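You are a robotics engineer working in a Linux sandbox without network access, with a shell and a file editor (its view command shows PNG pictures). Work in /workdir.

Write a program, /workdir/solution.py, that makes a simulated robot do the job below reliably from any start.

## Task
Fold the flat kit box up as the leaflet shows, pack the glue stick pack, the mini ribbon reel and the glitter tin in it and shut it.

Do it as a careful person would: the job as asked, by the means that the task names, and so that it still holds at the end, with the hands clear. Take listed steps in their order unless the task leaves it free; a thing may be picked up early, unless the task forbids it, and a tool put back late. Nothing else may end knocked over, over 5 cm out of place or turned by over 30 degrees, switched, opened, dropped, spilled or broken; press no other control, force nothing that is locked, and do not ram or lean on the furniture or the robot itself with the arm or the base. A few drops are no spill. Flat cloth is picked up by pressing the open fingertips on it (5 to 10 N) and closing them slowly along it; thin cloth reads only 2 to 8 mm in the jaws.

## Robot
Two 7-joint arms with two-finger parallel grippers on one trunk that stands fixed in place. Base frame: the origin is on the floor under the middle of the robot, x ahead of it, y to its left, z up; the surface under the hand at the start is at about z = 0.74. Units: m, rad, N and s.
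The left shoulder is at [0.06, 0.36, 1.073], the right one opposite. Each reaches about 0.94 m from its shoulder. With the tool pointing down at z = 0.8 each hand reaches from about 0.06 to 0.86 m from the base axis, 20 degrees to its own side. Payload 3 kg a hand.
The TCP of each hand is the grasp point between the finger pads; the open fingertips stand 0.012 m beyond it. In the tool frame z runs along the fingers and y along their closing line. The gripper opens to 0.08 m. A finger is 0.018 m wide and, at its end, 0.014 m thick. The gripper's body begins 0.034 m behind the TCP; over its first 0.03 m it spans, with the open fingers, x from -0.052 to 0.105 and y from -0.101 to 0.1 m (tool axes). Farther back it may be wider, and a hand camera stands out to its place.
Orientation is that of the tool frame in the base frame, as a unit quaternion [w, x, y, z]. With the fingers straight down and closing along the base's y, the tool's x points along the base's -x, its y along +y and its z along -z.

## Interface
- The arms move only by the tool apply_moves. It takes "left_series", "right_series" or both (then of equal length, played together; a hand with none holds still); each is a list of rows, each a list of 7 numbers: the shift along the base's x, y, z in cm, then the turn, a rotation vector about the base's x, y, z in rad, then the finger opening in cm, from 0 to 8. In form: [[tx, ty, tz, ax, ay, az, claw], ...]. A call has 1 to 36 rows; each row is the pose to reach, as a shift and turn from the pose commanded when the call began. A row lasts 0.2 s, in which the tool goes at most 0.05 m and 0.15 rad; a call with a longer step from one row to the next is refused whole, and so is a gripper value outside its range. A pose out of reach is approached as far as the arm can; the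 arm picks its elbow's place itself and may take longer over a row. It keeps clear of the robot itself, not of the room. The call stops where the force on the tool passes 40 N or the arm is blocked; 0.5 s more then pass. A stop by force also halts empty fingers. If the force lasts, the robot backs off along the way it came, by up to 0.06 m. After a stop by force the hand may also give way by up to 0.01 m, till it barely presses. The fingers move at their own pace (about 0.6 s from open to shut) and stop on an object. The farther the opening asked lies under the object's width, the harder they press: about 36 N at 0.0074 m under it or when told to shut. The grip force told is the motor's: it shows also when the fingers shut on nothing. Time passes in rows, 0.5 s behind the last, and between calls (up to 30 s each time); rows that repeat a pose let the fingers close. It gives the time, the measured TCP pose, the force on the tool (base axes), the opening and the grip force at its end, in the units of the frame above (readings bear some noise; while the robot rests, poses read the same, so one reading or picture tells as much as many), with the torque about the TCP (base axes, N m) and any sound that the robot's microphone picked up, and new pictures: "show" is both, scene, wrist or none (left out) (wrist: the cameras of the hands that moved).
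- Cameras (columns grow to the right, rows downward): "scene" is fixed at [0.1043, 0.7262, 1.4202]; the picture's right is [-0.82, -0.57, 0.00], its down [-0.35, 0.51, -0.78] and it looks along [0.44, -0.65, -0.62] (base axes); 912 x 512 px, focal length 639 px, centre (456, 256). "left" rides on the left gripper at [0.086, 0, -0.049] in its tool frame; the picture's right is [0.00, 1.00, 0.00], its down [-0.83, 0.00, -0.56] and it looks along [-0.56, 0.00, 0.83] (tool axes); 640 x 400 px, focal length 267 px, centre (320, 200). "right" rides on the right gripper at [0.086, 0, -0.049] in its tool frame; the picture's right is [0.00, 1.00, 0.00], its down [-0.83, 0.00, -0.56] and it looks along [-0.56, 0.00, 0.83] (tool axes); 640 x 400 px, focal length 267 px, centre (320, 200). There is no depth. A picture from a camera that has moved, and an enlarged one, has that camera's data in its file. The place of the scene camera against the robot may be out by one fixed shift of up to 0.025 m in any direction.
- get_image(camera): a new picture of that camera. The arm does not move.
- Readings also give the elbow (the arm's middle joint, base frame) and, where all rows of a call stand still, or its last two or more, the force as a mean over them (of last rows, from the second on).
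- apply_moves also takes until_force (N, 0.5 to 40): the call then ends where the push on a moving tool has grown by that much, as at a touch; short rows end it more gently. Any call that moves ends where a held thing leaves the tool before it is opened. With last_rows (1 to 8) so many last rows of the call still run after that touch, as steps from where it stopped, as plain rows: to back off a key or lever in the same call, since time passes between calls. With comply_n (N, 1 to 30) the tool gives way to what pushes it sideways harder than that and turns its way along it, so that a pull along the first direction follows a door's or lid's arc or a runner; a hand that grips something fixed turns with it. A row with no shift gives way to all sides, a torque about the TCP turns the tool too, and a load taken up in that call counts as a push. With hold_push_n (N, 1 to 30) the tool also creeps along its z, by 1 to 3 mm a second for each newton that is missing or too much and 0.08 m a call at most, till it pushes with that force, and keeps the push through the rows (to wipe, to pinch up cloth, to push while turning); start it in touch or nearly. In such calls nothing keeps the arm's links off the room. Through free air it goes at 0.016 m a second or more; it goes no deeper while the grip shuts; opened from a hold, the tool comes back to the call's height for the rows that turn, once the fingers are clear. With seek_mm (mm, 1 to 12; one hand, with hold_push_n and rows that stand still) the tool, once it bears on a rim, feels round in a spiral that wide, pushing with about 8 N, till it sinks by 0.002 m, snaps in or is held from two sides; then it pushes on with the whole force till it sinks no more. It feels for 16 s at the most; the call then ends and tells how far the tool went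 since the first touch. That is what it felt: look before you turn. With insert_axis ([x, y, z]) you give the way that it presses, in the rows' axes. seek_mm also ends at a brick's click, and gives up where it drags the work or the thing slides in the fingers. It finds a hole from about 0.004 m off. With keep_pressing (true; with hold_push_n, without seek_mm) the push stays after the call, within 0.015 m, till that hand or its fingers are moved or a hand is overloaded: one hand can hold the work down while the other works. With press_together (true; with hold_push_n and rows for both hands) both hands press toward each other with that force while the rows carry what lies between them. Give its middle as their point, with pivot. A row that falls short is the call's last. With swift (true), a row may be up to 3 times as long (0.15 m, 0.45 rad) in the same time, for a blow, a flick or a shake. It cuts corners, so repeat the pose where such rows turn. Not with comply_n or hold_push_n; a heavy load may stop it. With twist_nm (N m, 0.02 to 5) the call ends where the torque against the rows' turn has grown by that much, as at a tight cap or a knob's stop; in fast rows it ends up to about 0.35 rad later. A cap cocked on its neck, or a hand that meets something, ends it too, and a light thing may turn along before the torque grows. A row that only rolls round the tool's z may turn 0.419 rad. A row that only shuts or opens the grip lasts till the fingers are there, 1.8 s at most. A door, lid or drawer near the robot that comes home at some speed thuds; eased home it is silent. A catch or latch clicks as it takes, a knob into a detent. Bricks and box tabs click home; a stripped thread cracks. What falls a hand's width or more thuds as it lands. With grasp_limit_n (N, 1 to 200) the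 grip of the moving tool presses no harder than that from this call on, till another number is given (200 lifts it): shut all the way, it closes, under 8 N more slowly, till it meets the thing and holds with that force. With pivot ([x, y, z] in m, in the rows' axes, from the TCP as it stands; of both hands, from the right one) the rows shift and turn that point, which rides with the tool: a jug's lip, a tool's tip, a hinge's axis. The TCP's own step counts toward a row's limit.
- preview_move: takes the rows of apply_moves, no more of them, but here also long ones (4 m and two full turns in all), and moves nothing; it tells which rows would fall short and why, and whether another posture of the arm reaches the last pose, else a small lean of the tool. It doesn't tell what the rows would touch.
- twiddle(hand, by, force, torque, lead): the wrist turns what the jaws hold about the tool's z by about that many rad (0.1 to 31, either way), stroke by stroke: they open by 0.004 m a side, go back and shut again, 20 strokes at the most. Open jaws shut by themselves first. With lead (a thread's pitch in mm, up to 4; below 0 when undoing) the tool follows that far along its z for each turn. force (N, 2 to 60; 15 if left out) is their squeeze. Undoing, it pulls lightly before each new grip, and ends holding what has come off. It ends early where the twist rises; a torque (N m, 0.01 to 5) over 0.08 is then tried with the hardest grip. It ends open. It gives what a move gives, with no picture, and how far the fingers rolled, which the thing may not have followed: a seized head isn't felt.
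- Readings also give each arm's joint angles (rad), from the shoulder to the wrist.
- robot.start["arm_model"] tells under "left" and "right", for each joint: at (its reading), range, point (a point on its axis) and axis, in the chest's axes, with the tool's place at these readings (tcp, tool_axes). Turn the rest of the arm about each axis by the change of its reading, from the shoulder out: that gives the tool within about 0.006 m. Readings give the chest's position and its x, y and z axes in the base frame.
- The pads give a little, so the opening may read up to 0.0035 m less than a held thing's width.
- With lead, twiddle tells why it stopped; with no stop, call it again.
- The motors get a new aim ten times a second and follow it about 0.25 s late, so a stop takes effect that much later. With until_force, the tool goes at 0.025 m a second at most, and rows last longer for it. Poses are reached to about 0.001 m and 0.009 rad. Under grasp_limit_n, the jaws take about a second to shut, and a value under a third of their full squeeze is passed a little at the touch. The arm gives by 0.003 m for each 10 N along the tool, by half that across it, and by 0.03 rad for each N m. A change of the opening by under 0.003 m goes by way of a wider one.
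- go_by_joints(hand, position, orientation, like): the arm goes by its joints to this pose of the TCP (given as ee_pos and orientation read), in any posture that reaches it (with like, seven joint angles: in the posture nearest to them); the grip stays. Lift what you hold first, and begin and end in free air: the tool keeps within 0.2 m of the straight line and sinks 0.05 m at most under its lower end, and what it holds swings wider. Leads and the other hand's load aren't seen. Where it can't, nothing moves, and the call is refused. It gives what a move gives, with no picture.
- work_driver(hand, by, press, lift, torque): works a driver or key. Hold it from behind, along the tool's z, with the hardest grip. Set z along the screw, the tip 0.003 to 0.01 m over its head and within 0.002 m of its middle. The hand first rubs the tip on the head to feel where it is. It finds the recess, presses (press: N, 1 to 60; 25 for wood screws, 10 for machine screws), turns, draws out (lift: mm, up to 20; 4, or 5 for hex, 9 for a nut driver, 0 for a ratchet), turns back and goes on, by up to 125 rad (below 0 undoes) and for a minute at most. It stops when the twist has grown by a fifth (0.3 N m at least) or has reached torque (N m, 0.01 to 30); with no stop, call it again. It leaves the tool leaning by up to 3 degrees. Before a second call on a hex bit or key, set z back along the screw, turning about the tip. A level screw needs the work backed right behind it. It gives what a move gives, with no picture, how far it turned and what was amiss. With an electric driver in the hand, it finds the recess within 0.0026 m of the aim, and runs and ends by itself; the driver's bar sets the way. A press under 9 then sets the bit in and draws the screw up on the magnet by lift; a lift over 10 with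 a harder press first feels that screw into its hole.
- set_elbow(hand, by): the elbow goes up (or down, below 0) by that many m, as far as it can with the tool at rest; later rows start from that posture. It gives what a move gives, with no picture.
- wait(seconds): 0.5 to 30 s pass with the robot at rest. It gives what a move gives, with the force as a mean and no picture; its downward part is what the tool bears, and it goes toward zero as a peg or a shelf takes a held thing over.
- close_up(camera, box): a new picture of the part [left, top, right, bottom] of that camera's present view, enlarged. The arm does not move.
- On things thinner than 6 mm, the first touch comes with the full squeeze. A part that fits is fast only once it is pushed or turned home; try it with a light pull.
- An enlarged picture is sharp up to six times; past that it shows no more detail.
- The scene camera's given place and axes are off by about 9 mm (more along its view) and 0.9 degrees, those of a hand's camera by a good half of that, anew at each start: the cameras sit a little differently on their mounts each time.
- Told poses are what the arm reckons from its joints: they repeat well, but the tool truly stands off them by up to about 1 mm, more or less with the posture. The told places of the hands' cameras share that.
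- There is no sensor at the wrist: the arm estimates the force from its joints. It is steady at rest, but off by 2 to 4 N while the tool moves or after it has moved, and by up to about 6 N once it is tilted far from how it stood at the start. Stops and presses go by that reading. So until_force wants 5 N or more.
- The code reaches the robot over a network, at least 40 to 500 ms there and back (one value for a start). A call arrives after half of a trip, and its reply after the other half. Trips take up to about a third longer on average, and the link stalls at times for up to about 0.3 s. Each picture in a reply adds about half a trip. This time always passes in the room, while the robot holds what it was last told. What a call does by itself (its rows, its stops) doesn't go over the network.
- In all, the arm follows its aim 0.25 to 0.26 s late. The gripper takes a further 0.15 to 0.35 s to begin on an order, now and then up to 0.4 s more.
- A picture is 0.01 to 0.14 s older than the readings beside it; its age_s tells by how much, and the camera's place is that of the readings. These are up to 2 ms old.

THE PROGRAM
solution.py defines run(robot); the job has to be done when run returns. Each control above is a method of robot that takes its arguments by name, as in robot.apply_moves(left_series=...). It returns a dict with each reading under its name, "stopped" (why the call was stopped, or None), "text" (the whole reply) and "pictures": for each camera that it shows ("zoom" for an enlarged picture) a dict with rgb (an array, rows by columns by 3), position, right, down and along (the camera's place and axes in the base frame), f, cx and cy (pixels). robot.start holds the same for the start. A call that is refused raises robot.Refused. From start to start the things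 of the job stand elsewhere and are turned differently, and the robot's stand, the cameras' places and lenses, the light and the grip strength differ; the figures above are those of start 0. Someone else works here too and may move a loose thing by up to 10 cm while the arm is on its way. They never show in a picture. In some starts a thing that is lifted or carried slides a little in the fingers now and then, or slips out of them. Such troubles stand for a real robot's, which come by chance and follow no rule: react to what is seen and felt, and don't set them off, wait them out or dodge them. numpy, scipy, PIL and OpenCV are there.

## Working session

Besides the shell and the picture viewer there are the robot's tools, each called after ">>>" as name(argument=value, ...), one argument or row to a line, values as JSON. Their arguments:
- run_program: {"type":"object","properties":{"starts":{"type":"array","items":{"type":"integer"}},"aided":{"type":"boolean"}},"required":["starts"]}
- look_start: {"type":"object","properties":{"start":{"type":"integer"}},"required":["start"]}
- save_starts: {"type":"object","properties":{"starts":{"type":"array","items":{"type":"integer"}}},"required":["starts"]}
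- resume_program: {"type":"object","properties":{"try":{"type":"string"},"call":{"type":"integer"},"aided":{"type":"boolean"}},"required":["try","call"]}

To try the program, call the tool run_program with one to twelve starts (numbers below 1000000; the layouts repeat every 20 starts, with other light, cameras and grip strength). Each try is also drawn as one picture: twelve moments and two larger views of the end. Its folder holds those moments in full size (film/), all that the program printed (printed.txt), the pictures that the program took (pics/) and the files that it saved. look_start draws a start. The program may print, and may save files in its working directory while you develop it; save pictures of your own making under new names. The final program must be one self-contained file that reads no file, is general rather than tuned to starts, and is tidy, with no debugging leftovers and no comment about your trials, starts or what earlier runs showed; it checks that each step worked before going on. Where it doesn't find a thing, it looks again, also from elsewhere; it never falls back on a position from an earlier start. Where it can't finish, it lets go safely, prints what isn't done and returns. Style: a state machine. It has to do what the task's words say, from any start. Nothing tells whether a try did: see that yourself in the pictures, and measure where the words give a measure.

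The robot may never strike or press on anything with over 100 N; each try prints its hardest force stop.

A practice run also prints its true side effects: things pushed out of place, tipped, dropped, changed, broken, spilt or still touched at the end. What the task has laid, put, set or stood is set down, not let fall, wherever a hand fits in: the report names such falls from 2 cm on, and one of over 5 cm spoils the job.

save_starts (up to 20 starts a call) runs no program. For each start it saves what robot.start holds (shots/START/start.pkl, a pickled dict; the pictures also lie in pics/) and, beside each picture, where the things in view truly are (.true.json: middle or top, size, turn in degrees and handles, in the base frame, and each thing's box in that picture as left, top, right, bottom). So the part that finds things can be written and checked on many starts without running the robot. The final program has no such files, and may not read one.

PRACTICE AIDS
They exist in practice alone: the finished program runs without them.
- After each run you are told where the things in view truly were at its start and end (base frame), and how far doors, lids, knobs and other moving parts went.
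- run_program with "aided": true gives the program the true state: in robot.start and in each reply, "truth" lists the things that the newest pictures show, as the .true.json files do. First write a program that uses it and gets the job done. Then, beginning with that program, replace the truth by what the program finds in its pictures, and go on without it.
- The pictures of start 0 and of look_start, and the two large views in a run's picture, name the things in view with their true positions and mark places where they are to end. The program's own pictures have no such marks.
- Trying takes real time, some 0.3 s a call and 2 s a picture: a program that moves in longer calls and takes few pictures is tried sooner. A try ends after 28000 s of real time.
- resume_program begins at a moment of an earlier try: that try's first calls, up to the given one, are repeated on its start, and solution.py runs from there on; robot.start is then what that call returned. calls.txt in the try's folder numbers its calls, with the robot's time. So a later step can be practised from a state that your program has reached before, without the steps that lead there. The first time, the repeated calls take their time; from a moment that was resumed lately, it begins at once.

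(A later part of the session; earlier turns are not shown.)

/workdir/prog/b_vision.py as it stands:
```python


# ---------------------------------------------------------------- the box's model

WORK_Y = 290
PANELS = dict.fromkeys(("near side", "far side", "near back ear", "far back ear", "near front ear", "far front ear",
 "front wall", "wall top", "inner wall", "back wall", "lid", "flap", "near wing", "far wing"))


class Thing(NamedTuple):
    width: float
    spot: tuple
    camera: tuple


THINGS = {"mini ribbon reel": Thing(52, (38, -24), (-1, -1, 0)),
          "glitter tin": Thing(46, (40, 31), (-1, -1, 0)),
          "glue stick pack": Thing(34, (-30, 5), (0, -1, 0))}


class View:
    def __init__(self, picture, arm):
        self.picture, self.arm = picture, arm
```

```bash
cd /workdir && cat prog/d_dev.py; cat dev/L; cat prog/dry.py
```

```text
# ================================================================ DEV
import pickle, os, traceback
np.set_printoptions(precision=1, suppress=True, linewidth=200)
_log = open('log.txt', 'a')
def log(*a):
    _log.write(' '.join(str(x) for x in a) + '\n'); _log.flush()
PIV = {'left side': (-86.5, 0), 'right side': (86.5, 0), 'front wall': (0, -81.5), 'back wall': (0, 81.5)}
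SH = {'left side':'L','right side':'R','left front ear':'lf','right front ear':'rf','left back ear':'lb','right back ear':'rb','front wall':'F','wall top':'T','inner wall':'I','back wall':'B','lid':'Lid','left lid wing':'lw','right lid wing':'rw','lid flap':'fl'}
def tmap(tr): return {t['name'].replace('flat kit box', '').strip(): t for t in tr}
def truth_frame(T):
    c = np.array(T['']['centre']); yaw = np.radians(T['']['yaw']); A = [(0, 0)]; B = [c[:2]]
    for n, q in PIV.items():
        if n in T: A.append(q); B.append(T[n]['pivot'][:2])
    for n, q in {'lid': (0, 126.5), 'lid flap': (0, 279), 'wall top': (0, -126.5), 'inner wall': (0, -133.5)}.items():
        par = {'lid': ['back wall'], 'lid flap': ['back wall', 'lid'], 'wall top': ['front wall'], 'inner wall': ['front wall', 'wall top']}[n]
        if n in T and all(k in T and abs(T[k]['now']) < 1 for k in par): A.append(q); B.append(T[n]['pivot'][:2])
    A = np.array(A); B = np.array(B) * 1000
    if len(A) > 2:
        a = A - A.mean(0); b = B - B.mean(0)
        yaw = np.clip(np.arctan2((a[:, 0] * b[:, 1] - a[:, 1] * b[:, 0]).sum(), (a * b).sum()), yaw - .0087, yaw + .0087)
    R = rotation(Z, np.degrees(yaw))[:2, :2]
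    return Frame(*(B.mean(0) - R @ A.mean(0)), np.degrees(yaw))
CALL = [0]
class Count:
    def __init__(s, r): s._r = r
    def __getattr__(s, n):
        v = getattr(s._r, n)
        if n in ('start', 'Refused'): return v
        def f(*a, **k):
            CALL[0] += 1; r = v(*a, **k)
            if r.get('stopped') and 'until_force' not in k: log('   stop', CALL[0], r['stopped'][:90])
            if 'short by' in r['text']: log('   short', CALL[0], re.findall(r'.*short by.*', r['text'])[0][:150])
            for l in re.findall(r'heard:.*', r['text']): log('   ', CALL[0], l)
            return r
        return f
class Dev(Job):
    state = ''
    def note(s, arm):
        rep = s.rig.reply; T = tmap(rep.get('truth') or [])
        pic = dict(rep['pictures'][arm.name]); pic['rgb'] = cv2.imencode('.png', pic['rgb'])[1]
        f = s.rig.frame
        pickle.dump(dict(pic=pic, truth=rep.get('truth'), state=s.state, arm=arm.name, angles=dict(s.angles), frame=(*f.origin, f.yaw),
                         hands={a.name: tuple(a.measured) for a in (s.left, s.right)}), open('v%03d.pkl' % CALL[0], 'wb'))
        return T
    def shot(s, arm):
        s.rig.call('get_image', camera=arm.name); return s.note(arm)
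    def angles_line(s, T):
        return ' '.join(f"{v}={T[k]['now']:.0f}" for k, v in SH.items() if k in T and abs(T[k]['now']) > .6)
    def locate(s, arm, view):
        arm.fly(view); T = s.shot(arm)
        if '' not in T: log('  box not in view'); return
        f = truth_frame(T); o = s.rig.frame
        log('  loc', CALL[0], arm.name[0], 'drift', o.to_local(f.origin)[:2], round(f.yaw - o.yaw, 1), 't%s' % T['']['tilt'], s.angles_line(T))
        s.rig.frame = f
    def find_blank(s):
        s.shot(s.right); T = s.shot(s.left); s.rig.frame = truth_frame(T)
        s.table_edge = s.table_edge or EDGES[min(EDGES, key=lambda k: np.hypot(*(np.array(k) - s.rig.frame.origin[:2])))]
        log('blank', s.rig.frame.origin, s.rig.frame.yaw, 'edge', s.table_edge)
    def calibrate(s):
        look = Arm.look
        def spy(arm):
            v = look(arm); s.T = s.note(arm); return v
        Arm.look = spy
        try: return super().calibrate()
        finally: Arm.look = look
    def fit_cameras(s, views):
        f = truth_frame(s.T); o = s.rig.frame
        log('  cal drift', o.to_local(f.origin)[:2], round(f.yaw - o.yaw, 1)); s.rig.frame = f
    def find_thing(s, name):
        s.right.fly(s.rig.frame.pose_to_local(camera_at((470, -220, 740 + 300), -X, -20))); T = s.shot(s.right)
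        t = T[name]; yaw = t['yaw'] - s.rig.frame.yaw
        camera = heading(wrap(yaw - 225, 180) + 225) if 'pack' in name else unit([-1, -1, 0])
        log('  thing', name, t['centre'], t['yaw'])
        return s.rig.frame.to_local(np.array(t['centre']) * 1000)[:2], camera
    def run(s):
        state = FIRST
        while state not in ('done', LAST):
            pickle.dump((state, s.rig.frame.origin, s.rig.frame.yaw, s.angles, s.table_edge, s.work_x, s.grip and tuple(s.grip), s.unpacked,
                         [(a.job, tuple(a.target), a.mount) for a in (s.left, s.right)]), open('s_%s_%d.pkl' % (state, CALL[0]), 'wb'))
            log(state, CALL[0], 't=%.0f' % s.rig.reply['time']); s.state = state
            try: state = getattr(s, state)()
            except Exception as e:
                log('FAILED', CALL[0], repr(e) if isinstance(e, Failed) else traceback.format_exc(), 'w', s.left.width, s.right.width); break
        s.rig.call('get_image', camera='scene'); log('END', s.angles_line(tmap(s.rig.reply.get('truth') or [])))
def run(robot):
    global FIRST
    j = Dev(Count(robot))
    if RESUME:
        FIRST, o, yaw, j.angles, j.table_edge, j.work_x, grip, j.unpacked, arms = pickle.loads(RESUME)
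        j.rig.frame = Frame(o[0], o[1], yaw, o[2]); j.grip = grip and Pose(*grip)
        for a, (job, t, m) in zip((j.left, j.right), arms): a.job, a.target, a.mount = job, Pose(*t), m
    j.run()
#!/bin/bash
# dev/L [n runs] [width]
cd /workdir; for d in $(dev/last ${1:-1}); do echo "=== $d"; cut -c1-${2:-200} ${d}log.txt | sed -E 's/ (lf|rf|lb|rb)=(89|9[0-3])\b//g; s/\[ +/[/g; s/ +/ /g' | awk '/^ /{printf " |%s",$0;next}{printf "\n%s",$0}END{print ""}'; tail -3 ${d}printed.txt | cut -c1-250; done
"""offline reach check: python3 prog/dry.py edge WORK_Y LID_Y PACK_Y"""
import sys,pickle
src=''.join(open('/workdir/prog/'+f).read() for f in('a_core.py','b_vision.py','c_job.py'))
log=lambda *a:0
exec(src)
START=pickle.load(open('/workdir/shots/1/start.pkl','rb'))
class Fake:
    Refused=KeyError
    def __init__(s):
        s.start=START; s.r=dict(START); s.r['stopped']=None; s.r['text']=''; s.k={h:Kinematics(START,h) for h in('left','right')}; s.q={}; s.rep={}; s.state=''
        s.P={h:(np.array(START[h+'_ee_pos'])*1000,Rotation.from_quat(np.roll(START[h+'_orientation'],-1)).as_matrix()) for h in s.k}
    def put(s,h,p,R,fly=False,chk=True):
        k=s.k[h]; s.P[h]=(p,R); s.r[h+'_ee_pos']=p/1000; s.r[h+'_orientation']=np.roll(Rotation.from_matrix(R).as_quat(),1)
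        if not chk: return
        if fly: q=k.posture(Pose(p,R,0))
        else:
            q0=s.q[h]
            def mis(q):
                a,b,sw=k.forward(q); return np.r_[(a-p)/10,20*rotation_vector(b@R.T),.1*(sw-.17),.05*(q-q0)]
            q=least_squares(mis,q0,bounds=(k.range[:,0]+.05,k.range[:,1]-.05),max_nfev=15).x
        s.q[h]=q; a,b,sw=k.forward(q); e=np.linalg.norm(a-p)+200*np.linalg.norm(rotation_vector(b@R.T))
        m=np.minimum(q-k.range[:,0],k.range[:,1]-q); key=(s.state,h[0]); o=s.rep.get(key,(0,9,0,9))
        s.rep[key]=(max(o[0],e),min(o[1],m.min()),m.argmin()+1 if m.min()<o[1] else o[2],min(o[3],q[3]))
    def go_by_joints(s,hand,position,orientation,like):
        s.put(hand,np.array(position)*1000,Rotation.from_quat(np.roll(orientation,-1)).as_matrix(),True); return s.r
    def apply_moves(s,**k):
        s.r['stopped']=None
        for h in('left','right'):
            rows=k.get(h+'_series')
            if not rows: continue
            if 'until_force' in k: rows=rows[:max(1,len(rows)//2)]; s.r['stopped']='touch'
            p,R=s.P[h]
            for i,r in enumerate(rows): s.put(h,p+np.array(r[:3])*10,Rotation.from_rotvec(r[3:6]).as_matrix()@R,chk=i%6==5 or i==len(rows)-1)
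            w=rows[-1][6]/100
            if h=='right' and s.state=='pack': w+=.006
            s.r[h+'_gripper_width']=max(w,.009 if h=='right' and s.state not in('near_side','far_side','back_ears') else .0025)
            s.r[h+'_contact_force']=[-9 if h=='right' else 9,0,0]
        return s.r
    def get_image(s,camera): return s.r
class Dry(Job):
    def locate(s,arm,view): arm.fly(view)
    def find_blank(s): s.rig.frame=Frame(*POSE); s.table_edge=EDGE
    def fit_cameras(s,v): pass
    def find_thing(s,n): return s.rig.frame.to_local([550,-200,740])[:2],-X

exec(open('/workdir/prog/edges.txt').read())
YAW=[-14,-1,16,24,2,6,-22,1,-34,3,16,24,-27,-36,0,-3,-19,15,21,-9]
if __name__=='__main__':
  for i in (map(int,sys.argv[2:]) if sys.argv[2:] else range(20)):
    xy=list(EDGES)[i]; EDGE=EDGES[xy]; POSE=(*xy,YAW[i])
    f=Fake(); j=Dry(f); st='survey'
    while st not in('done',sys.argv[1]): f.state=st; st=getattr(j,st)()
    print(i,POSE,' '.join(f'{k[0]}/{k[1]}:e{v[0]:.0f},m{v[1]:.2f}@{v[2]},el{v[3]:.2f}' for k,v in f.rep.items() if v[0]>1 or v[1]<.14 or v[3]<.75))
```

>>> run_program(
  starts=[8,3,14,4,1],
  aided=true,
)

```text
start 8: the program ran to its end; ended at 196 s after 100 calls; force stops 1, the hardest at 40 N; side effects: kit box is still touched; kit box right side is still touched; kit box right back ear is still touched; picture: runs/072_start8/film.png
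truly, at the start (base frame, m): flat kit box middle [0.389, 0.14, 0.741], turned -34.0 degrees; glue stick pack middle [0.549, -0.263, 0.752], turned 130.0 degrees; flat kit box inside top [0.39, 0.141, 0.743], turned -34.0 degrees; mini ribbon reel middle [0.439, -0.368, 0.753], turned 141.0 degrees; glitter tin middle [0.474, -0.287, 0.753], turned 116.0 degrees; flat kit box right front ear middle [0.42, -0.009, 0.741], turned to -0.0 degrees (shut 90.0, open 0.0); flat kit box front wall middle [0.331, 0.054, 0.741], turned to -0.0 degrees (shut 90.0, open 0.0); flat kit box right side middle [0.48, 0.079, 0.741], turned to 0.0 degrees (shut 90.0, open 0.0); flat kit box wall top middle [0.316, 0.032, 0.741], turned to -0.0 degrees (shut 90.0, open 0.0); flat kit box inner wall middle [0.302, 0.011, 0.741], turned to -0.0 degrees (shut 90.0, open 0.0); order tray middle [0.488, -0.307, 0.746], turned 126.0 degrees; flat kit box right back ear middle [0.538, 0.165, 0.741], turned to 0.0 degrees (shut 90.0, open 0.0); flat kit box back wall middle [0.448, 0.226, 0.741], turned to -0.0 degrees (shut 90.0, open 0.0); flat kit box left front ear middle [0.239, 0.113, 0.741], turned to -0.0 degrees (shut 90.0, open 0.0); flat kit box left side middle [0.299, 0.201, 0.741], turned to 0.0 degrees (shut 90.0, open 0.0); flat kit box left back ear middle [0.357, 0.287, 0.741], turned to 0.0 degrees (shut 90.0, open 0.0)
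truly, at the end (base frame, m): flat kit box middle [0.451, 0.293, 0.741], turned 1.0 degrees; flat kit box inside top [0.451, 0.295, 0.743], turned 1.0 degrees; flat kit box right back ear middle [0.528, 0.35, 0.765], turned to 154.7 degrees (shut 90.0, open 0.0); flat kit box right side middle [0.54, 0.296, 0.764], turned to 83.9 degrees (shut 90.0, open 0.0); flat kit box front wall middle [0.454, 0.189, 0.742], turned to 0.1 degrees (shut 90.0, open 0.0); flat kit box left side middle [0.358, 0.291, 0.763], turned to 74.7 degrees (shut 90.0, open 0.0); flat kit box back wall middle [0.448, 0.398, 0.741], turned to 0.0 degrees (shut 90.0, open 0.0); flat kit box wall top middle [0.454, 0.163, 0.742], turned to -0.0 degrees (shut 90.0, open 0.0); flat kit box left front ear middle [0.358, 0.184, 0.762], turned to -6.1 degrees (shut 90.0, open 0.0); flat kit box inner wall middle [0.455, 0.138, 0.742], turned to -0.0 degrees (shut 90.0, open 0.0); flat kit box left back ear middle [0.353, 0.394, 0.762], turned to -6.1 degrees (shut 90.0, open 0.0); flat kit box right lid wing middle [0.545, 0.502, 0.742], turned to 0.0 degrees (shut 90.0, open 0.0); flat kit box lid middle [0.446, 0.497, 0.741], turned to -0.0 degrees (shut 90.0, open 0.0); flat kit box left lid wing middle [0.347, 0.497, 0.742], turned to 0.0 degrees (shut 90.0, open 0.0); flat kit box lid flap middle [0.443, 0.591, 0.742], turned to 0.0 degrees (shut 90.0, open 0.0); orange t-shirt middle [0.778, 0.525, 0.776], its own corners (two of the hem, then the upper outer ends) [[0.777, 0.446, 0.742], [0.767, 0.518, 0.742], [0.87, 0.573, 0.741], [0.695, 0.47, 0.741]], the middle of its top edge [0.791, 0.608, 0.745], 20% lying open
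truly, parts that move: flat kit box right front ear turns from 90 (shut) to 0 (open) degrees: -0 at the start, -16.5 to -0 on the way, -4.8 at the end; flat kit box front wall turns from 90 (shut) to 0 (open) degrees: -0 at the start, -0 to 0.2 on the way, 0.1 at the end; flat kit box right side turns from 90 (shut) to 0 (open) degrees: 0 at the start, 0 to 142.6 on the way, 83.9 at the end; flat kit box wall top turns from 90 (shut) to 0 (open) degrees: -0 at the start, -0 to -0 on the way, -0 at the end; flat kit box inner wall turns from 90 (shut) to 0 (open) degrees: -0 at the start, -0 to -0 on the way, -0 at the end; flat kit box right back ear turns from 90 (shut) to 0 (open) degrees: 0 at the start, -16.5 to 166.3 on the way, 154.7 at the end; flat kit box back wall turns from 90 (shut) to 0 (open) degrees: -0 at the start, -0 to 0.1 on the way, 0 at the end; flat kit box left front ear turns from 90 (shut) to 0 (open) degrees: -0 at the start, -18.1 to -0 on the way, -6.1 at the end

start 3: the program ran to its end; ended at 157 s after 88 calls; force stops 1, the hardest at 40 N; side effects: kit box is still touched; picture: runs/072_start3/film.png
truly, at the start (base frame, m): flat kit box middle [0.448, 0.187, 0.741], turned 24.0 degrees; glue stick pack middle [0.555, -0.166, 0.752], turned 68.0 degrees; flat kit box inside top [0.448, 0.188, 0.743], turned 24.0 degrees; mini ribbon reel middle [0.412, -0.117, 0.753], turned 79.0 degrees; glitter tin middle [0.499, -0.11, 0.753], turned 54.0 degrees; purple t-shirt middle [0.782, -0.155, 0.776], its own corners (two of the hem, then the upper outer ends) [[0.782, -0.075, 0.742], [0.793, -0.147, 0.742], [0.69, -0.202, 0.741], [0.865, -0.1, 0.741]], the middle of its top edge [0.769, -0.237, 0.745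], 19% lying open; order tray middle [0.488, -0.133, 0.746], turned 64.0 degrees; flat kit box right side middle [0.548, 0.231, 0.741], turned to 0.0 degrees (shut 90.0, open 0.0); flat kit box right back ear middle [0.506, 0.326, 0.741], turned to 0.0 degrees (shut 90.0, open 0.0); flat kit box back wall middle [0.406, 0.282, 0.741], turned to -0.0 degrees (shut 90.0, open 0.0); box leaflet middle [0.786, 0.303, 0.873], turned -74.0 degrees; flat kit box right front ear middle [0.591, 0.133, 0.741], turned to -0.0 degrees (shut 90.0, open 0.0); flat kit box inner wall middle [0.511, 0.044, 0.741], turned to -0.0 degrees (shut 90.0, open 0.0); flat kit box front wall middle [0.491, 0.091, 0.741], turned to -0.0 degrees (shut 90.0, open 0.0); flat kit box right lid wing middle [0.456, 0.415, 0.741], turned to 0.0 degrees (shut 90.0, open 0.0); flat kit box wall top middle [0.501, 0.068, 0.741], turned to -0.0 degrees (shut 90.0, open 0.0)
truly, at the end (base frame, m): flat kit box middle [0.449, 0.297, 0.742], turned 3.0 degrees; flat kit box inside top [0.449, 0.299, 0.743], turned 3.0 degrees; flat kit box left front ear middle [0.358, 0.186, 0.762], turned to -8.8 degrees (shut 90.0, open 0.0); flat kit box left side middle [0.357, 0.292, 0.763], turned to 74.6 degrees (shut 90.0, open 0.0); flat kit box front wall middle [0.454, 0.193, 0.742], turned to 0.0 degrees (shut 90.0, open 0.0); flat kit box wall top middle [0.455, 0.167, 0.742], turned to -0.0 degrees (shut 90.0, open 0.0); flat kit box inner wall middle [0.457, 0.141, 0.742], turned to -0.0 degrees (shut 90.0, open 0.0); flat kit box left back ear middle [0.348, 0.395, 0.762], turned to -8.8 degrees (shut 90.0, open 0.0); flat kit box right front ear middle [0.55, 0.195, 0.762], turned to -5.7 degrees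 (shut 90.0, open 0.0); flat kit box right side middle [0.542, 0.301, 0.763], turned to 73.6 degrees (shut 90.0, open 0.0); flat kit box back wall middle [0.444, 0.401, 0.742], turned to -0.0 degrees (shut 90.0, open 0.0); flat kit box lid middle [0.439, 0.5, 0.741], turned to 0.0 degrees (shut 90.0, open 0.0); flat kit box right back ear middle [0.539, 0.405, 0.762], turned to -5.6 degrees (shut 90.0, open 0.0); flat kit box left lid wing middle [0.34, 0.498, 0.742], turned to 0.0 degrees (shut 90.0, open 0.0); flat kit box right lid wing middle [0.538, 0.508, 0.742], turned to 0.0 degrees (shut 90.0, open 0.0); flat kit box lid flap middle [0.434, 0.594, 0.742], turned to 0.0 degrees (shut 90.0, open 0.0)
truly, parts that move: flat kit box right side turns from 90 (shut) to 0 (open) degrees: 0 at the start, 0 to 143.1 on the way, 73.6 at the end; flat kit box right back ear turns from 90 (shut) to 0 (open) degrees: 0 at the start, -17.5 to 0.1 on the way, -5.6 at the end; flat kit box back wall turns from 90 (shut) to 0 (open) degrees: -0 at the start, -0 to 0.1 on the way, -0 at the end; flat kit box right front ear turns from 90 (shut) to 0 (open) degrees: -0 at the start, -17.5 to 0.6 on the way, -5.7 at the end; flat kit box inner wall turns from 90 (shut) to 0 (open) degrees: -0 at the start, -0 to -0 on the way, -0 at the end; flat kit box front wall turns from 90 (shut) to 0 (open) degrees: -0 at the start, -0 to 0.1 on the way, 0 at the end; flat kit box right lid wing turns from 90 (shut) to 0 (open) degrees: 0 at the start, 0 to 0 on the way, 0 at the end; flat kit box wall top turns from 90 (shut) to 0 (open) degrees: -0 at the start, -0 to -0 on the way, -0 at the end

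start 14: the program ran to its end; ended at 188 s after 102 calls; force stops 1, the hardest at 40 N; side effects: kit box is still touched; picture: runs/072_start14/film.png
truly, at the start (base frame, m): flat kit box middle [0.627, 0.156, 0.741], turned 0.0 degrees; glue stick pack middle [0.674, -0.179, 0.752], turned 70.0 degrees; flat kit box inside top [0.627, 0.158, 0.743], turned 0.0 degrees; mini ribbon reel middle [0.529, -0.135, 0.753], turned 81.0 degrees; glitter tin middle [0.616, -0.125, 0.753], turned 56.0 degrees; flat kit box back wall middle [0.626, 0.26, 0.741], turned to -0.0 degrees (shut 90.0, open 0.0); flat kit box right back ear middle [0.735, 0.26, 0.741], turned to 0.0 degrees (shut 90.0, open 0.0); flat kit box right side middle [0.736, 0.157, 0.741], turned to 0.0 degrees (shut 90.0, open 0.0); flat kit box lid middle [0.625, 0.359, 0.741], turned to 0.0 degrees (shut 90.0, open 0.0); flat kit box left back ear middle [0.517, 0.259, 0.741], turned to 0.0 degrees (shut 90.0, open 0.0); flat kit box right lid wing middle [0.725, 0.363, 0.741], turned to 0.0 degrees (shut 90.0, open 0.0); flat kit box left side middle [0.517, 0.155, 0.741], turned to 0.0 degrees (shut 90.0, open 0.0); flat kit box front wall middle [0.627, 0.052, 0.741], turned to -0.0 degrees (shut 90.0, open 0.0); flat kit box right front ear middle [0.736, 0.05, 0.741], turned to -0.0 degrees (shut 90.0, open 0.0); order tray middle [0.605, -0.148, 0.746], turned 66.0 degrees; flat kit box left lid wing middle [0.526, 0.362, 0.741], turned to 0.0 degrees (shut 90.0, open 0.0)
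truly, at the end (base frame, m): flat kit box middle [0.503, 0.296, 0.741], turned 3.0 degrees; glue stick pack middle [0.674, -0.179, 0.752], turned 70.0 degrees; flat kit box inside top [0.502, 0.298, 0.743], turned 3.0 degrees; mini ribbon reel middle [0.529, -0.135, 0.753], turned 81.0 degrees; glitter tin middle [0.616, -0.125, 0.753], turned 56.0 degrees; flat kit box left front ear middle [0.411, 0.186, 0.762], turned to -8.9 degrees (shut 90.0, open 0.0); flat kit box left side middle [0.41, 0.292, 0.763], turned to 74.9 degrees (shut 90.0, open 0.0); flat kit box front wall middle [0.507, 0.192, 0.742], turned to 0.1 degrees (shut 90.0, open 0.0); flat kit box wall top middle [0.508, 0.166, 0.742], turned to -0.0 degrees (shut 90.0, open 0.0); flat kit box inner wall middle [0.51, 0.141, 0.742], turned to -0.0 degrees (shut 90.0, open 0.0); flat kit box left back ear middle [0.402, 0.395, 0.762], turned to -9.0 degrees (shut 90.0, open 0.0); flat kit box right front ear middle [0.602, 0.194, 0.763], turned to -3.4 degrees (shut 90.0, open 0.0); flat kit box right side middle [0.595, 0.3, 0.763], turned to 73.3 degrees (shut 90.0, open 0.0); flat kit box back wall middle [0.498, 0.4, 0.741], turned to 0.0 degrees (shut 90.0, open 0.0); flat kit box lid middle [0.493, 0.499, 0.741], turned to -0.0 degrees (shut 90.0, open 0.0); flat kit box right back ear middle [0.592, 0.404, 0.763], turned to -3.4 degrees (shut 90.0, open 0.0)
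truly, parts that move: flat kit box back wall turns from 90 (shut) to 0 (open) degrees: -0 at the start, -0 to 0.1 on the way, 0 at the end; flat kit box right back ear turns from 90 (shut) to 0 (open) degrees: 0 at the start, -15.1 to 0.2 on the way, -3.4 at the end; flat kit box right side turns from 90 (shut) to 0 (open) degrees: 0 at the start, 0 to 142.3 on the way, 73.3 at the end; flat kit box lid turns from 90 (shut) to 0 (open) degrees: 0 at the start, -0.1 to 0 on the way, -0 at the end; flat kit box left back ear turns from 90 (shut) to 0 (open) degrees: 0 at the start, -23 to 0.3 on the way, -9 at the end; flat kit box right lid wing turns from 90 (shut) to 0 (open) degrees: 0 at the start, 0 to 0 on the way, 0 at the end; flat kit box left side turns from 90 (shut) to 0 (open) degrees: 0 at the start, 0 to 145.3 on the way, 74.9 at the end; flat kit box front wall turns from 90 (shut) to 0 (open) degrees: -0 at the start, -0 to 0.2 on the way, 0.1 at the end

start 4: the program ran to its end; ended at 223 s after 115 calls; force stops 1, the hardest at 43 N; side effects: kit box is still touched; kit box left side is still touched; kit box left back ear is still touched; picture: runs/072_start4/film.png
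truly, at the start (base frame, m): flat kit box middle [0.465, 0.021, 0.741], turned 2.0 degrees; glue stick pack middle [0.405, -0.395, 0.752], turned -7.0 degrees; flat kit box inside top [0.465, 0.023, 0.743], turned 2.0 degrees; mini ribbon reel middle [0.413, -0.244, 0.753], turned 4.0 degrees; glitter tin middle [0.443, -0.326, 0.753], turned -21.0 degrees; order tray middle [0.419, -0.321, 0.746], turned -11.0 degrees; flat kit box back wall middle [0.462, 0.125, 0.741], turned to -0.0 degrees (shut 90.0, open 0.0); flat kit box right back ear middle [0.571, 0.128, 0.741], turned to 0.0 degrees (shut 90.0, open 0.0); flat kit box right side middle [0.574, 0.025, 0.741], turned to 0.0 degrees (shut 90.0, open 0.0); purple t-shirt middle [0.782, -0.355, 0.776], its own corners (two of the hem, then the upper outer ends) [[0.783, -0.275, 0.742], [0.793, -0.347, 0.742], [0.69, -0.402, 0.741], [0.865, -0.3, 0.741]], the middle of its top edge [0.769, -0.437, 0.745], 19% lying open; flat kit box left back ear middle [0.353, 0.121, 0.741], turned to 0.0 degrees (shut 90.0, open 0.0); flat kit box left side middle [0.356, 0.017, 0.741], turned to 0.0 degrees (shut 90.0, open 0.0); box leaflet middle [0.721, -0.016, 0.873], turned -103.0 degrees; flat kit box lid middle [0.459, 0.224, 0.741], turned to 0.0 degrees (shut 90.0, open 0.0); flat kit box front wall middle [0.469, -0.083, 0.741], turned to -0.0 degrees (shut 90.0, open 0.0); flat kit box right lid wing middle [0.558, 0.23, 0.741], turned to 0.0 degrees (shut 90.0, open 0.0)
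truly, at the end (base frame, m): flat kit box middle [0.455, 0.296, 0.741], turned 2.0 degrees; flat kit box inside top [0.455, 0.298, 0.743], turned 2.0 degrees; mini ribbon reel middle [0.413, -0.244, 0.753], turned 4.0 degrees; flat kit box left back ear middle [0.373, 0.347, 0.764], turned to 164.2 degrees (shut 90.0, open 0.0); flat kit box left side middle [0.368, 0.293, 0.764], turned to 87.6 degrees (shut 90.0, open 0.0); flat kit box front wall middle [0.458, 0.192, 0.742], turned to 0.1 degrees (shut 90.0, open 0.0); flat kit box right side middle [0.548, 0.299, 0.763], turned to 74.0 degrees (shut 90.0, open 0.0); flat kit box back wall middle [0.452, 0.401, 0.741], turned to 0.0 degrees (shut 90.0, open 0.0); flat kit box right back ear middle [0.521, 0.376, 0.77], turned to 90.4 degrees (shut 90.0, open 0.0); flat kit box left lid wing middle [0.349, 0.499, 0.742], turned to 0.0 degrees (shut 90.0, open 0.0); flat kit box lid middle [0.448, 0.499, 0.741], turned to -0.0 degrees (shut 90.0, open 0.0); flat kit box right lid wing middle [0.547, 0.506, 0.742], turned to 0.0 degrees (shut 90.0, open 0.0); flat kit box lid flap middle [0.445, 0.594, 0.742], turned to 0.0 degrees (shut 90.0, open 0.0); orange t-shirt middle [0.778, 0.475, 0.776], its own corners (two of the hem, then the upper outer ends) [[0.777, 0.396, 0.742], [0.767, 0.468, 0.742], [0.87, 0.523, 0.741], [0.695, 0.42, 0.741]], the middle of its top edge [0.791, 0.558, 0.745], 20% lying open; box leaflet middle [0.721, -0.016, 0.873], turned -103.0 degrees
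truly, parts that move: flat kit box back wall turns from 90 (shut) to 0 (open) degrees: -0 at the start, -0 to 0.1 on the way, 0 at the end; flat kit box right back ear turns from 90 (shut) to 0 (open) degrees: 0 at the start, -16.7 to 168.4 on the way, 90.4 at the end; flat kit box right side turns from 90 (shut) to 0 (open) degrees: 0 at the start, 0 to 142.7 on the way, 74 at the end; flat kit box left back ear turns from 90 (shut) to 0 (open) degrees: 0 at the start, -23.4 to 164.2 on the way, 164.2 at the end; flat kit box left side turns from 90 (shut) to 0 (open) degrees: 0 at the start, 0 to 145.5 on the way, 87.6 at the end; flat kit box lid turns from 90 (shut) to 0 (open) degrees: 0 at the start, -0.1 to 0 on the way, -0 at the end; flat kit box front wall turns from 90 (shut) to 0 (open) degrees: -0 at the start, -0 to 0.3 on the way, 0.1 at the end; flat kit box right lid wing turns from 90 (shut) to 0 (open) degrees: 0 at the start, 0 to 0 on the way, 0 at the end

start 1: the program ran to its end; ended at 237 s after 125 calls; force stops 2, the hardest at 40 N; side effects: kit box is still touched; kit box left side is still touched; kit box left back ear is still touched; picture: runs/072_start1/film.png
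truly, at the start (base frame, m): flat kit box middle [0.463, 0.198, 0.741], turned -1.0 degrees; glue stick pack middle [0.617, -0.156, 0.752], turned 163.0 degrees; flat kit box inside top [0.463, 0.2, 0.743], turned -1.0 degrees; mini ribbon reel middle [0.581, -0.303, 0.753], turned 174.0 degrees; glitter tin middle [0.567, -0.217, 0.753], turned 149.0 degrees; box leaflet middle [0.797, 0.219, 0.873], turned -96.0 degrees; order tray middle [0.59, -0.226, 0.746], turned 159.0 degrees; flat kit box right side middle [0.572, 0.197, 0.741], turned to 0.0 degrees (shut 90.0, open 0.0); flat kit box right back ear middle [0.572, 0.301, 0.741], turned to 0.0 degrees (shut 90.0, open 0.0); flat kit box right front ear middle [0.57, 0.091, 0.741], turned to -0.0 degrees (shut 90.0, open 0.0); flat kit box back wall middle [0.464, 0.303, 0.741], turned to -0.0 degrees (shut 90.0, open 0.0); flat kit box front wall middle [0.461, 0.094, 0.741], turned to -0.0 degrees (shut 90.0, open 0.0); flat kit box right lid wing middle [0.564, 0.404, 0.741], turned to 0.0 degrees (shut 90.0, open 0.0); flat kit box wall top middle [0.461, 0.068, 0.741], turned to -0.0 degrees (shut 90.0, open 0.0); flat kit box inner wall middle [0.461, 0.043, 0.741], turned to -0.0 degrees (shut 90.0, open 0.0); purple t-shirt middle [0.832, -0.255, 0.776], its own corners (two of the hem, then the upper outer ends) [[0.832, -0.175, 0.742], [0.843, -0.248, 0.742], [0.74, -0.302, 0.741], [0.915, -0.2, 0.741]], the middle of its top edge [0.819, -0.337, 0.745], 19% lying open
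truly, at the end (base frame, m): flat kit box middle [0.448, 0.289, 0.741], turned -1.0 degrees; glue stick pack middle [0.617, -0.156, 0.752], turned 163.0 degrees; flat kit box inside top [0.448, 0.29, 0.743], turned -1.0 degrees; flat kit box left back ear middle [0.369, 0.343, 0.764], turned to 163.4 degrees (shut 90.0, open 0.0); flat kit box left side middle [0.361, 0.289, 0.764], turned to 88.9 degrees (shut 90.0, open 0.0); flat kit box front wall middle [0.447, 0.184, 0.742], turned to 0.3 degrees (shut 90.0, open 0.0); flat kit box right side middle [0.541, 0.288, 0.763], turned to 74.1 degrees (shut 90.0, open 0.0); flat kit box back wall middle [0.449, 0.393, 0.741], turned to 0.0 degrees (shut 90.0, open 0.0); flat kit box right back ear middle [0.517, 0.366, 0.77], turned to 89.6 degrees (shut 90.0, open 0.0); flat kit box left lid wing middle [0.351, 0.496, 0.742], turned to 0.1 degrees (shut 90.0, open 0.0); flat kit box lid middle [0.451, 0.492, 0.741], turned to -0.0 degrees (shut 90.0, open 0.0); flat kit box right lid wing middle [0.55, 0.494, 0.742], turned to 0.1 degrees (shut 90.0, open 0.0); flat kit box lid flap middle [0.451, 0.586, 0.742], turned to 0.0 degrees (shut 90.0, open 0.0); box leaflet middle [0.797, 0.219, 0.873], turned -96.0 degrees
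truly, parts that move: flat kit box right side turns from 90 (shut) to 0 (open) degrees: 0 at the start, 0 to 142.7 on the way, 74.1 at the end; flat kit box right back ear turns from 90 (shut) to 0 (open) degrees: 0 at the start, -16.6 to 165.6 on the way, 89.6 at the end; flat kit box right front ear turns from 90 (shut) to 0 (open) degrees: -0 at the start, -16.6 to -0 on the way, -4.9 at the end; flat kit box back wall turns from 90 (shut) to 0 (open) degrees: -0 at the start, -0.2 to 0.1 on the way, 0 at the end; flat kit box front wall turns from 90 (shut) to 0 (open) degrees: -0 at the start, -0 to 0.4 on the way, 0.3 at the end; flat kit box right lid wing turns from 90 (shut) to 0 (open) degrees: 0 at the start, 0 to 0.1 on the way, 0.1 at the end; flat kit box wall top turns from 90 (shut) to 0 (open) degrees: -0 at the start, -0 to -0 on the way, -0 at the end; flat kit box inner wall turns from 90 (shut) to 0 (open) degrees: -0 at the start, -0 to -0 on the way, -0 at the end
```

```bash
cd /workdir && dev/L 5
```

```text
=== /workdir/runs/072_start1/

survey 0 t=0
blank [462.5 198.4 740. ] -0.5086097092816881 edge 276
calibrate 4 t=4 | cal drift [0. 0.1] -0.0
near_side 14 t=20 | graze 1.0 | stop 28 stopped in row 3 (left hand): the force on the tool passed its limit at 40 N (the readings | pry [-2.5 1.3 0.1] [-113.5 -35.7 28.5] | graze 0.800023999112101 | pry [-10.1 -0.4 1.6] [-120.3 -35. 28.8] | loc 43 r drift [7.1 1.1] 1.0 t0 L=17
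far_side 50 t=89 | loc 53 l drift [-0.3 -0.1] 0.3 t0 L=90 lf=-8 lb=-8 | stop 59 stopped in row 6 (right hand): the force on the tool passed its limit at 40 N (the reading | loc 64 l drift [2.9 3.1] 0.0 t0 L=80 lf=-8 lb=-8 | graze 0.39999999999997193 | pry [0.3 -0.8 -0.5] [108.7 24.7 28.3] | graze 0.20011999939992897 | pry [9.3 -0.1 3. ] [118.4 25.6 31.1] | loc 82 l drift [-4.7 3.2] 1.9 t0 L=82 R=23 lf=-8 lb=-8 | loc 90 l drift [-0.2 0.6] 0.7 t0 L=83 R=74 lf=-8 rf=-5 lb=-8 rb=-5
back_ears 92 t=172 | loc 94 l drift [6.4 -0.1] 0.8 t0 L=75 R=74 lf=-8 rf=-5 lb=-8 rb=-5 | loc 110 l drift [0.9 -0.7] 0.0 t0 L=75 R=73 lf=-8 rf=-5 lb=-8 rb=-5 | loc 119 l drift [0.3 0.7] -0.0 t0 L=75 R=74 lf=-8 rf=-5 lb=-8 | stop 124 stopped in row 6 (right hand): the arm was blocked (forearm on the other arm); the command
FAILED 124 Failed('a move was cut short (stopped in row 6 (right hand): the arm was blocked (forearm on the other arm))') w 14.200000000000001 80.0
END L=89 R=74 lf=-8 rf=-5 lb=163
=== /workdir/runs/072_start3/

survey 0 t=0
blank [448.1 186.8 740. ] 23.95996772036566 edge 252
calibrate 4 t=4 | cal drift [0. -0.] -0.0
near_side 14 t=19 | graze 0.4999999999999982 | pry [1. 0.1 1.6] [-121.3 -34.6 28.4] | graze 0.19999999999993 | pry [-6.9 0.3 1.8] [-120. -34.8 28.2] | loc 40 r drift [3.9 -0.1] 0.6 t0 L=21
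far_side 47 t=81 | loc 50 l drift [-0.1 -0.2] 0.1 t0 L=90 lf=-9 lb=-9 | loc 60 l drift [1.3 2.1] -0.1 t0 L=84 lf=-9 lb=-9 | graze 0.7001919982720608 | pry [0.9 -0.5 -0.1] [108.2 24.7 28. ] | graze 0.0 | pry [10.4 2. 3.5] [120.3 26.2 30.4] | loc 78 l drift [-4. 3.] 1.6 t0 L=86 R=21 lf=-9 lb=-9 | loc 86 l drift [-0. 0.7] 0.5 t0 L=86 R=74 lf=-9 rf=-6 lb=-9 rb=-6 | stop 87 stopped in row 1 (right hand): the force on the tool passed its limit at 40 N (the reading
FAILED 87 Failed('a move was cut short (stopped in row 1 (right hand): the force on the tool passed its limit at 40 N (the readings are from after the stop))') w 80.0 64.60000000000001
END L=75 R=74 lf=-9 rf=-6 lb=-9 rb=-6
=== /workdir/runs/072_start4/

survey 0 t=0
blank [465.4 21.1 740. ] 1.9427174446447764 edge 248
calibrate 4 t=4 | cal drift [0. -0.1] 0.0
near_side 14 t=24 | graze 0.7000479843571448 | pry [-1.4 0.4 -0.3] [-118.6 -35.1 28.1] | graze 0.6002399505702041 | pry [-7.5 1.2 0.3] [-121.6 -34.8 28.1] | loc 40 r drift [5.3 0.5] 0.7 t0 L=18
far_side 47 t=87 | loc 50 l drift [-0.3 0. ] 0.3 t0 L=90 lf=-9 lb=-9 | loc 60 l drift [2.4 1.1] -0.2 t0 L=84 lf=-9 lb=-9 | graze -0.09997600012002827 | pry [0.7 1.2 -1.4] [113.4 25.9 27.1] | graze 4.799947200062604e-05 | pry [9.9 4. 1.3] [120.8 27. 30.2] | loc 78 l drift [-3.3 2.5] 1.3 t0 L=85 R=21 lf=-9 lb=-9 | loc 86 l drift [-0.4 1. ] 0.7 t0 L=85 R=74 lf=-9 rf=-5 lb=-9 rb=-5
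back_ears 88 t=170 | loc 90 l drift [7.9 -0. ] 0.7 t0 L=76 R=74 lf=-9 rf=-5 lb=-9 rb=-5 | loc 98 l drift [0.9 0.8] 0.0 t0 L=75 R=74 lf=-9 rf=-5 lb=-9 rb=-5 | loc 107 l drift [0.2 1.6] 0.3 t0 L=75 R=74 lf=-9 rf=-5 lb=-9 | stop 112 stopped in row 6 (right hand): the force on the tool passed its limit at 43 N (the reading
FAILED 114 Failed('a move was cut short (stopped in row 6 (right hand): the force on the tool passed its limit at 43 N (the readings are from after the stop) (forearm on the other arm))') w 14.1 79.8
END L=88 R=74 lf=-9 rf=-5 lb=164
=== /workdir/runs/072_start8/

survey 0 t=0
blank [389.3 140.1 740. ] -34.02526147629444 edge 212
calibrate 4 t=4 | cal drift [0. 0.2] -0.0
near_side 14 t=23 | graze 0.10002399105136028 | pry [-12.1 -0.9 0.7] [-126.1 -35.7 28.6] | loc 33 r drift [4.1 0.4] 0.5 t0 L=15
far_side 40 t=80 | loc 43 l drift [-0.3 0.1] 0.1 t0 L=90 lf=-6 lb=-6 | loc 53 l drift [1.7 1.4] -0.8 t0 L=89 lf=-6 lb=-6 | graze 0.500047997552123 | pry [0.6 -0.8 -0.1] [105. 24.7 28.3] | graze 0.30004799755207756 | pry [10.7 0.5 5.1] [120.7 25.5 30.8] | loc 71 l drift [-4.5 2.2] 1.4 t0 L=89 R=20 lf=-6 lb=-6 | loc 79 l drift [-0.2 1. ] 0.6 t0 L=89 R=74 lf=-6 rf=-5 lb=-6 rb=-5
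back_ears 81 t=164 | loc 83 l drift [8.7 -0.1] 0.8 t0 L=75 R=74 lf=-6 rf=-5 lb=-6 rb=-5 | loc 91 l drift [0.5 0.5] -0.1 t0 L=75 R=74 lf=-6 rf=-5 lb=-6 rb=-5 | stop 97 stopped in row 2 (right hand): the force on the tool passed its limit at 40 N (the reading
FAILED 99 Failed('a move was cut short (stopped in row 2 (right hand): the force on the tool passed its limit at 40 N (the readings are from after the stop))') w 23.2 80.0
END L=75 R=84 lf=-6 rf=-5 lb=-6 rb=155
=== /workdir/runs/072_start14/

survey 0 t=0
blank [626.7 156.1 740. ] 0.49847328176381617 edge 388
calibrate 4 t=4 | cal drift [-0.2 -0. ] -0.2
near_side 14 t=19 | graze 0.4000479994719779 | pry [2.9 -0.8 0.7] [-115.4 -36.1 28.1] | graze 1.0004319904962067 | pry [-5.6 -2.3 1.7] [-114.8 -34.1 28.8] | graze 0.8000479991360834 | pry [-2.2 1. -0.8] [-101.2 -34.5 27.4] | graze 0.7002159971920818 | short 49 right hand out of reach, approached as far as the arm can: row 15 (row 15: the arm would meet the robot's body; short by 0.002 m and 0.0 rad) | pry [-6.1 -1.2 -1.6] [-87. -35.1 20.2] | loc 54 r drift [7.6 1.2] 1.0 t0 L=47
far_side 61 t=110 | loc 64 l drift [0.2 0.2] 0.2 t0 L=90 lf=-9 lb=-9 | loc 74 l drift [1.1 2.1] -0.5 t0 L=88 lf=-9 lb=-9 | graze 0.10002399959202712 | pry [-0.5 -0.3 0.6] [111.8 25.2 27.4] | graze 0.7002159946001818 | pry [8.8 2.2 5.6] [117.5 25.5 31.5] | loc 92 l drift [-3.7 2.3] 1.6 t0 L=89 R=23 lf=-9 lb=-9 | loc 100 l drift [-0. 1.] 0.5 t0 L=89 R=74 lf=-9 rf=-3 lb=-9 rb=-3 | stop 101 stopped in row 1 (right hand): the force on the tool passed its limit at 40 N (the reading
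FAILED 101 Failed('a move was cut short (stopped in row 1 (right hand): the force on the tool passed its limit at 40 N (the readings are from after the stop))') w 79.9 62.4
END L=75 R=73 lf=-9 rf=-3 lb=-9 rb=-3
```

View /workdir/runs/072_start8/film.png

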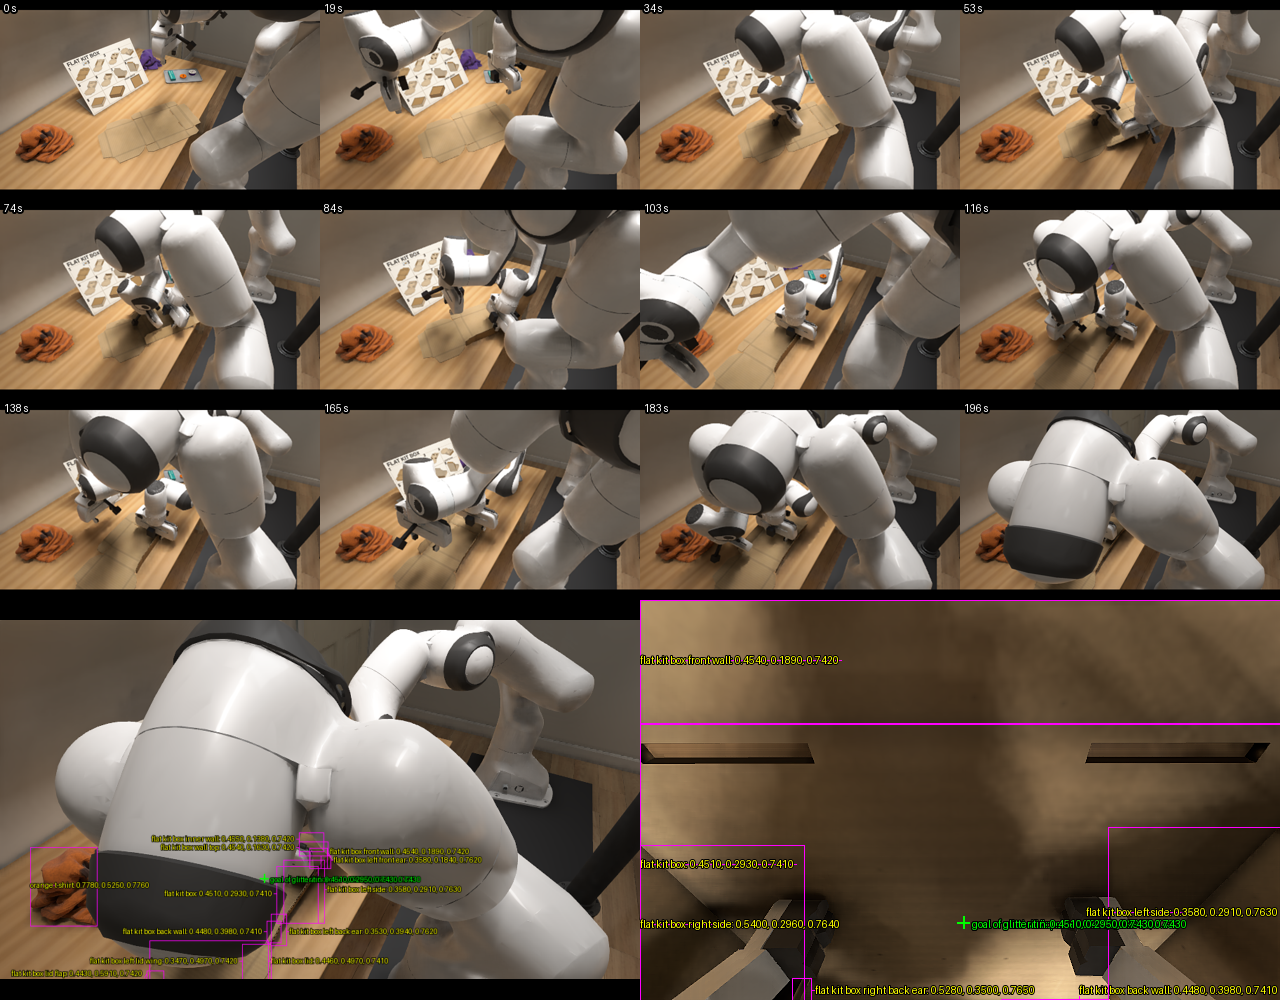

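```bash
cd /workdir && sed -n 20,45p runs/072_start3/calls.txt | cut -c1-260; grep -n "def pry\|def rub" -A32 dev/lib2.py | head -90
```

```text
20 28.6 s apply_moves
21 32.2 s go_by_joints
22 33.4 s apply_moves
23 34.7 s apply_moves
24 36.4 s apply_moves
25 38.1 s apply_moves
26 40.0 s apply_moves
27 41.2 s apply_moves
28 45.2 s apply_moves
29 46.4 s apply_moves
30 47.2 s apply_moves
31 48.9 s apply_moves
32 50.5 s apply_moves
33 53.0 s apply_moves
34 54.2 s apply_moves
35 58.2 s apply_moves
36 59.4 s apply_moves
37 60.6 s apply_moves
38 64.2 s go_by_joints
39 65.5 s apply_moves
40 65.6 s get_image
41 67.0 s go_by_joints
42 68.2 s apply_moves
43 71.2 s apply_moves
44 74.6 s apply_moves
45 77.2 s apply_moves
20:def pry(g,b,h,pn,along,name,cam_out=True,N=15,w=40,top=40,sw=10):
21-    R=tool(pn.u,0) if cam_out else tool(-pn.u,0); tip=(-9 if cam_out else 9,0,12); L=pn.L
22-    o=pn.o*[1,1,0]+along; u=b.R@pn.u
23-    P=lambda r,z: b.pose(o+r*pn.u+z*Z,R,tip,w)
24-    fly(g,h,P(L+7,110),sw)
25-    for k in range(4):
26-        g.play({h:[P(L+7,5)]}); touch(g,b,h,.010)
27-        touch(g,b,h,.024,6,-pn.u); sh(g,b,h,'edge',tip)
28-        p0=g.cmd[h][0].copy()
29-        rows=[(p0,)]*8+[(p0+L/1000*((cs(a)[0]-1)*u+cs(a)[1]*Z),) for a in np.arange(3,top+1,3.5)]
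30-        g.play({h:rows},hold_push_n=N,insert_axis=list(-u)); sh(g,b,h,'s1',tip); ok=g.F(h)@u>6
31-        if g.last['stopped']: raise Abort()
32-        p=g.cmd[h][0]; g.play({h:[(p+Z*(0 if ok else .005),),(P(L+12,30)[0],),(None,)]}); g.sync(h); T=st(g,'rel1',(h,))
33-        if ok: return
34-    raise Abort()
35-def lift(g,b,h,pn,along,cam,lean,name,top=95):
36-    R=tool(cam,lean,pn.u,2.7); sg=np.sign(R[:,1]@pn.u); tip=(8.5,40*sg,12); L=pn.L
37-    o=pn.o*[1,1,0]+along
38-    P=lambda r,z,w=80: b.pose(o+r*pn.u+z*Z,R,tip,w)
39-    z0=4
40-    up(g,h,.08); fly(g,h,P(L+8,110)); g.play({h:[P(L+8,z0)]})
41-    A=(15,20,30,40,50,60,70,80,88,top)
42-    g.play({h:[P(L-4,z0)]+[P(L*cs(a)[0]+1.5*cs(a)[1]-np.interp(a,(15,30,50,70),(7,6,4,2)),max(z0,L*cs(a)[1]-5)) for a in A]},step=.008); sh(g,b,h,'s2',tip); st(g,'s2',(h,))
43-def pinch_pose(b,pn,a,r,along,cam,lean,w=None):
44-    return b.pose(pn.at(a,r,along),tool(cam,lean,pn.u,90-a),(8.5,0,12),w)
45-def hold(g,b,h,pt,Rb,f=20,tip=(8.5,0,12),w=0,n=6):
46-    x,y,z=pt
47-    fly(g,h,b.pose((x,y,z+110),Rb,tip,w)); g.play({h:[b.pose((x,y,z+5),Rb,tip,w)]}); touch(g,b,h,.012)
48-    g.play({h:[(None,)]*n},hold_push_n=f,keep_pressing=True,insert_axis=[0,0,-1]); sh(g,b,h,'hold',tip)
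49-def up(g,h,d=.06,w=None): g.play({h:[(g.cmd[h][0]+[0,0,d],None,w)]})
50-def take(g,b,h,pn,along,cam,lean,r=28):
51-    R=tool(cam,lean); sg=np.sign(R[:,1]@pn.u)
52-    g.play({h:[b.pose(pn.at(90,r,along),R,(8.5,40*sg,12),80),b.pose(pn.at(90,r,along),R,(8.5,10*sg,12),20),pinch_pose(b,pn,90,r,along,cam,lean,0),(None,),(None,)]},step=.01); sh(g,b,h,'pinch')
```

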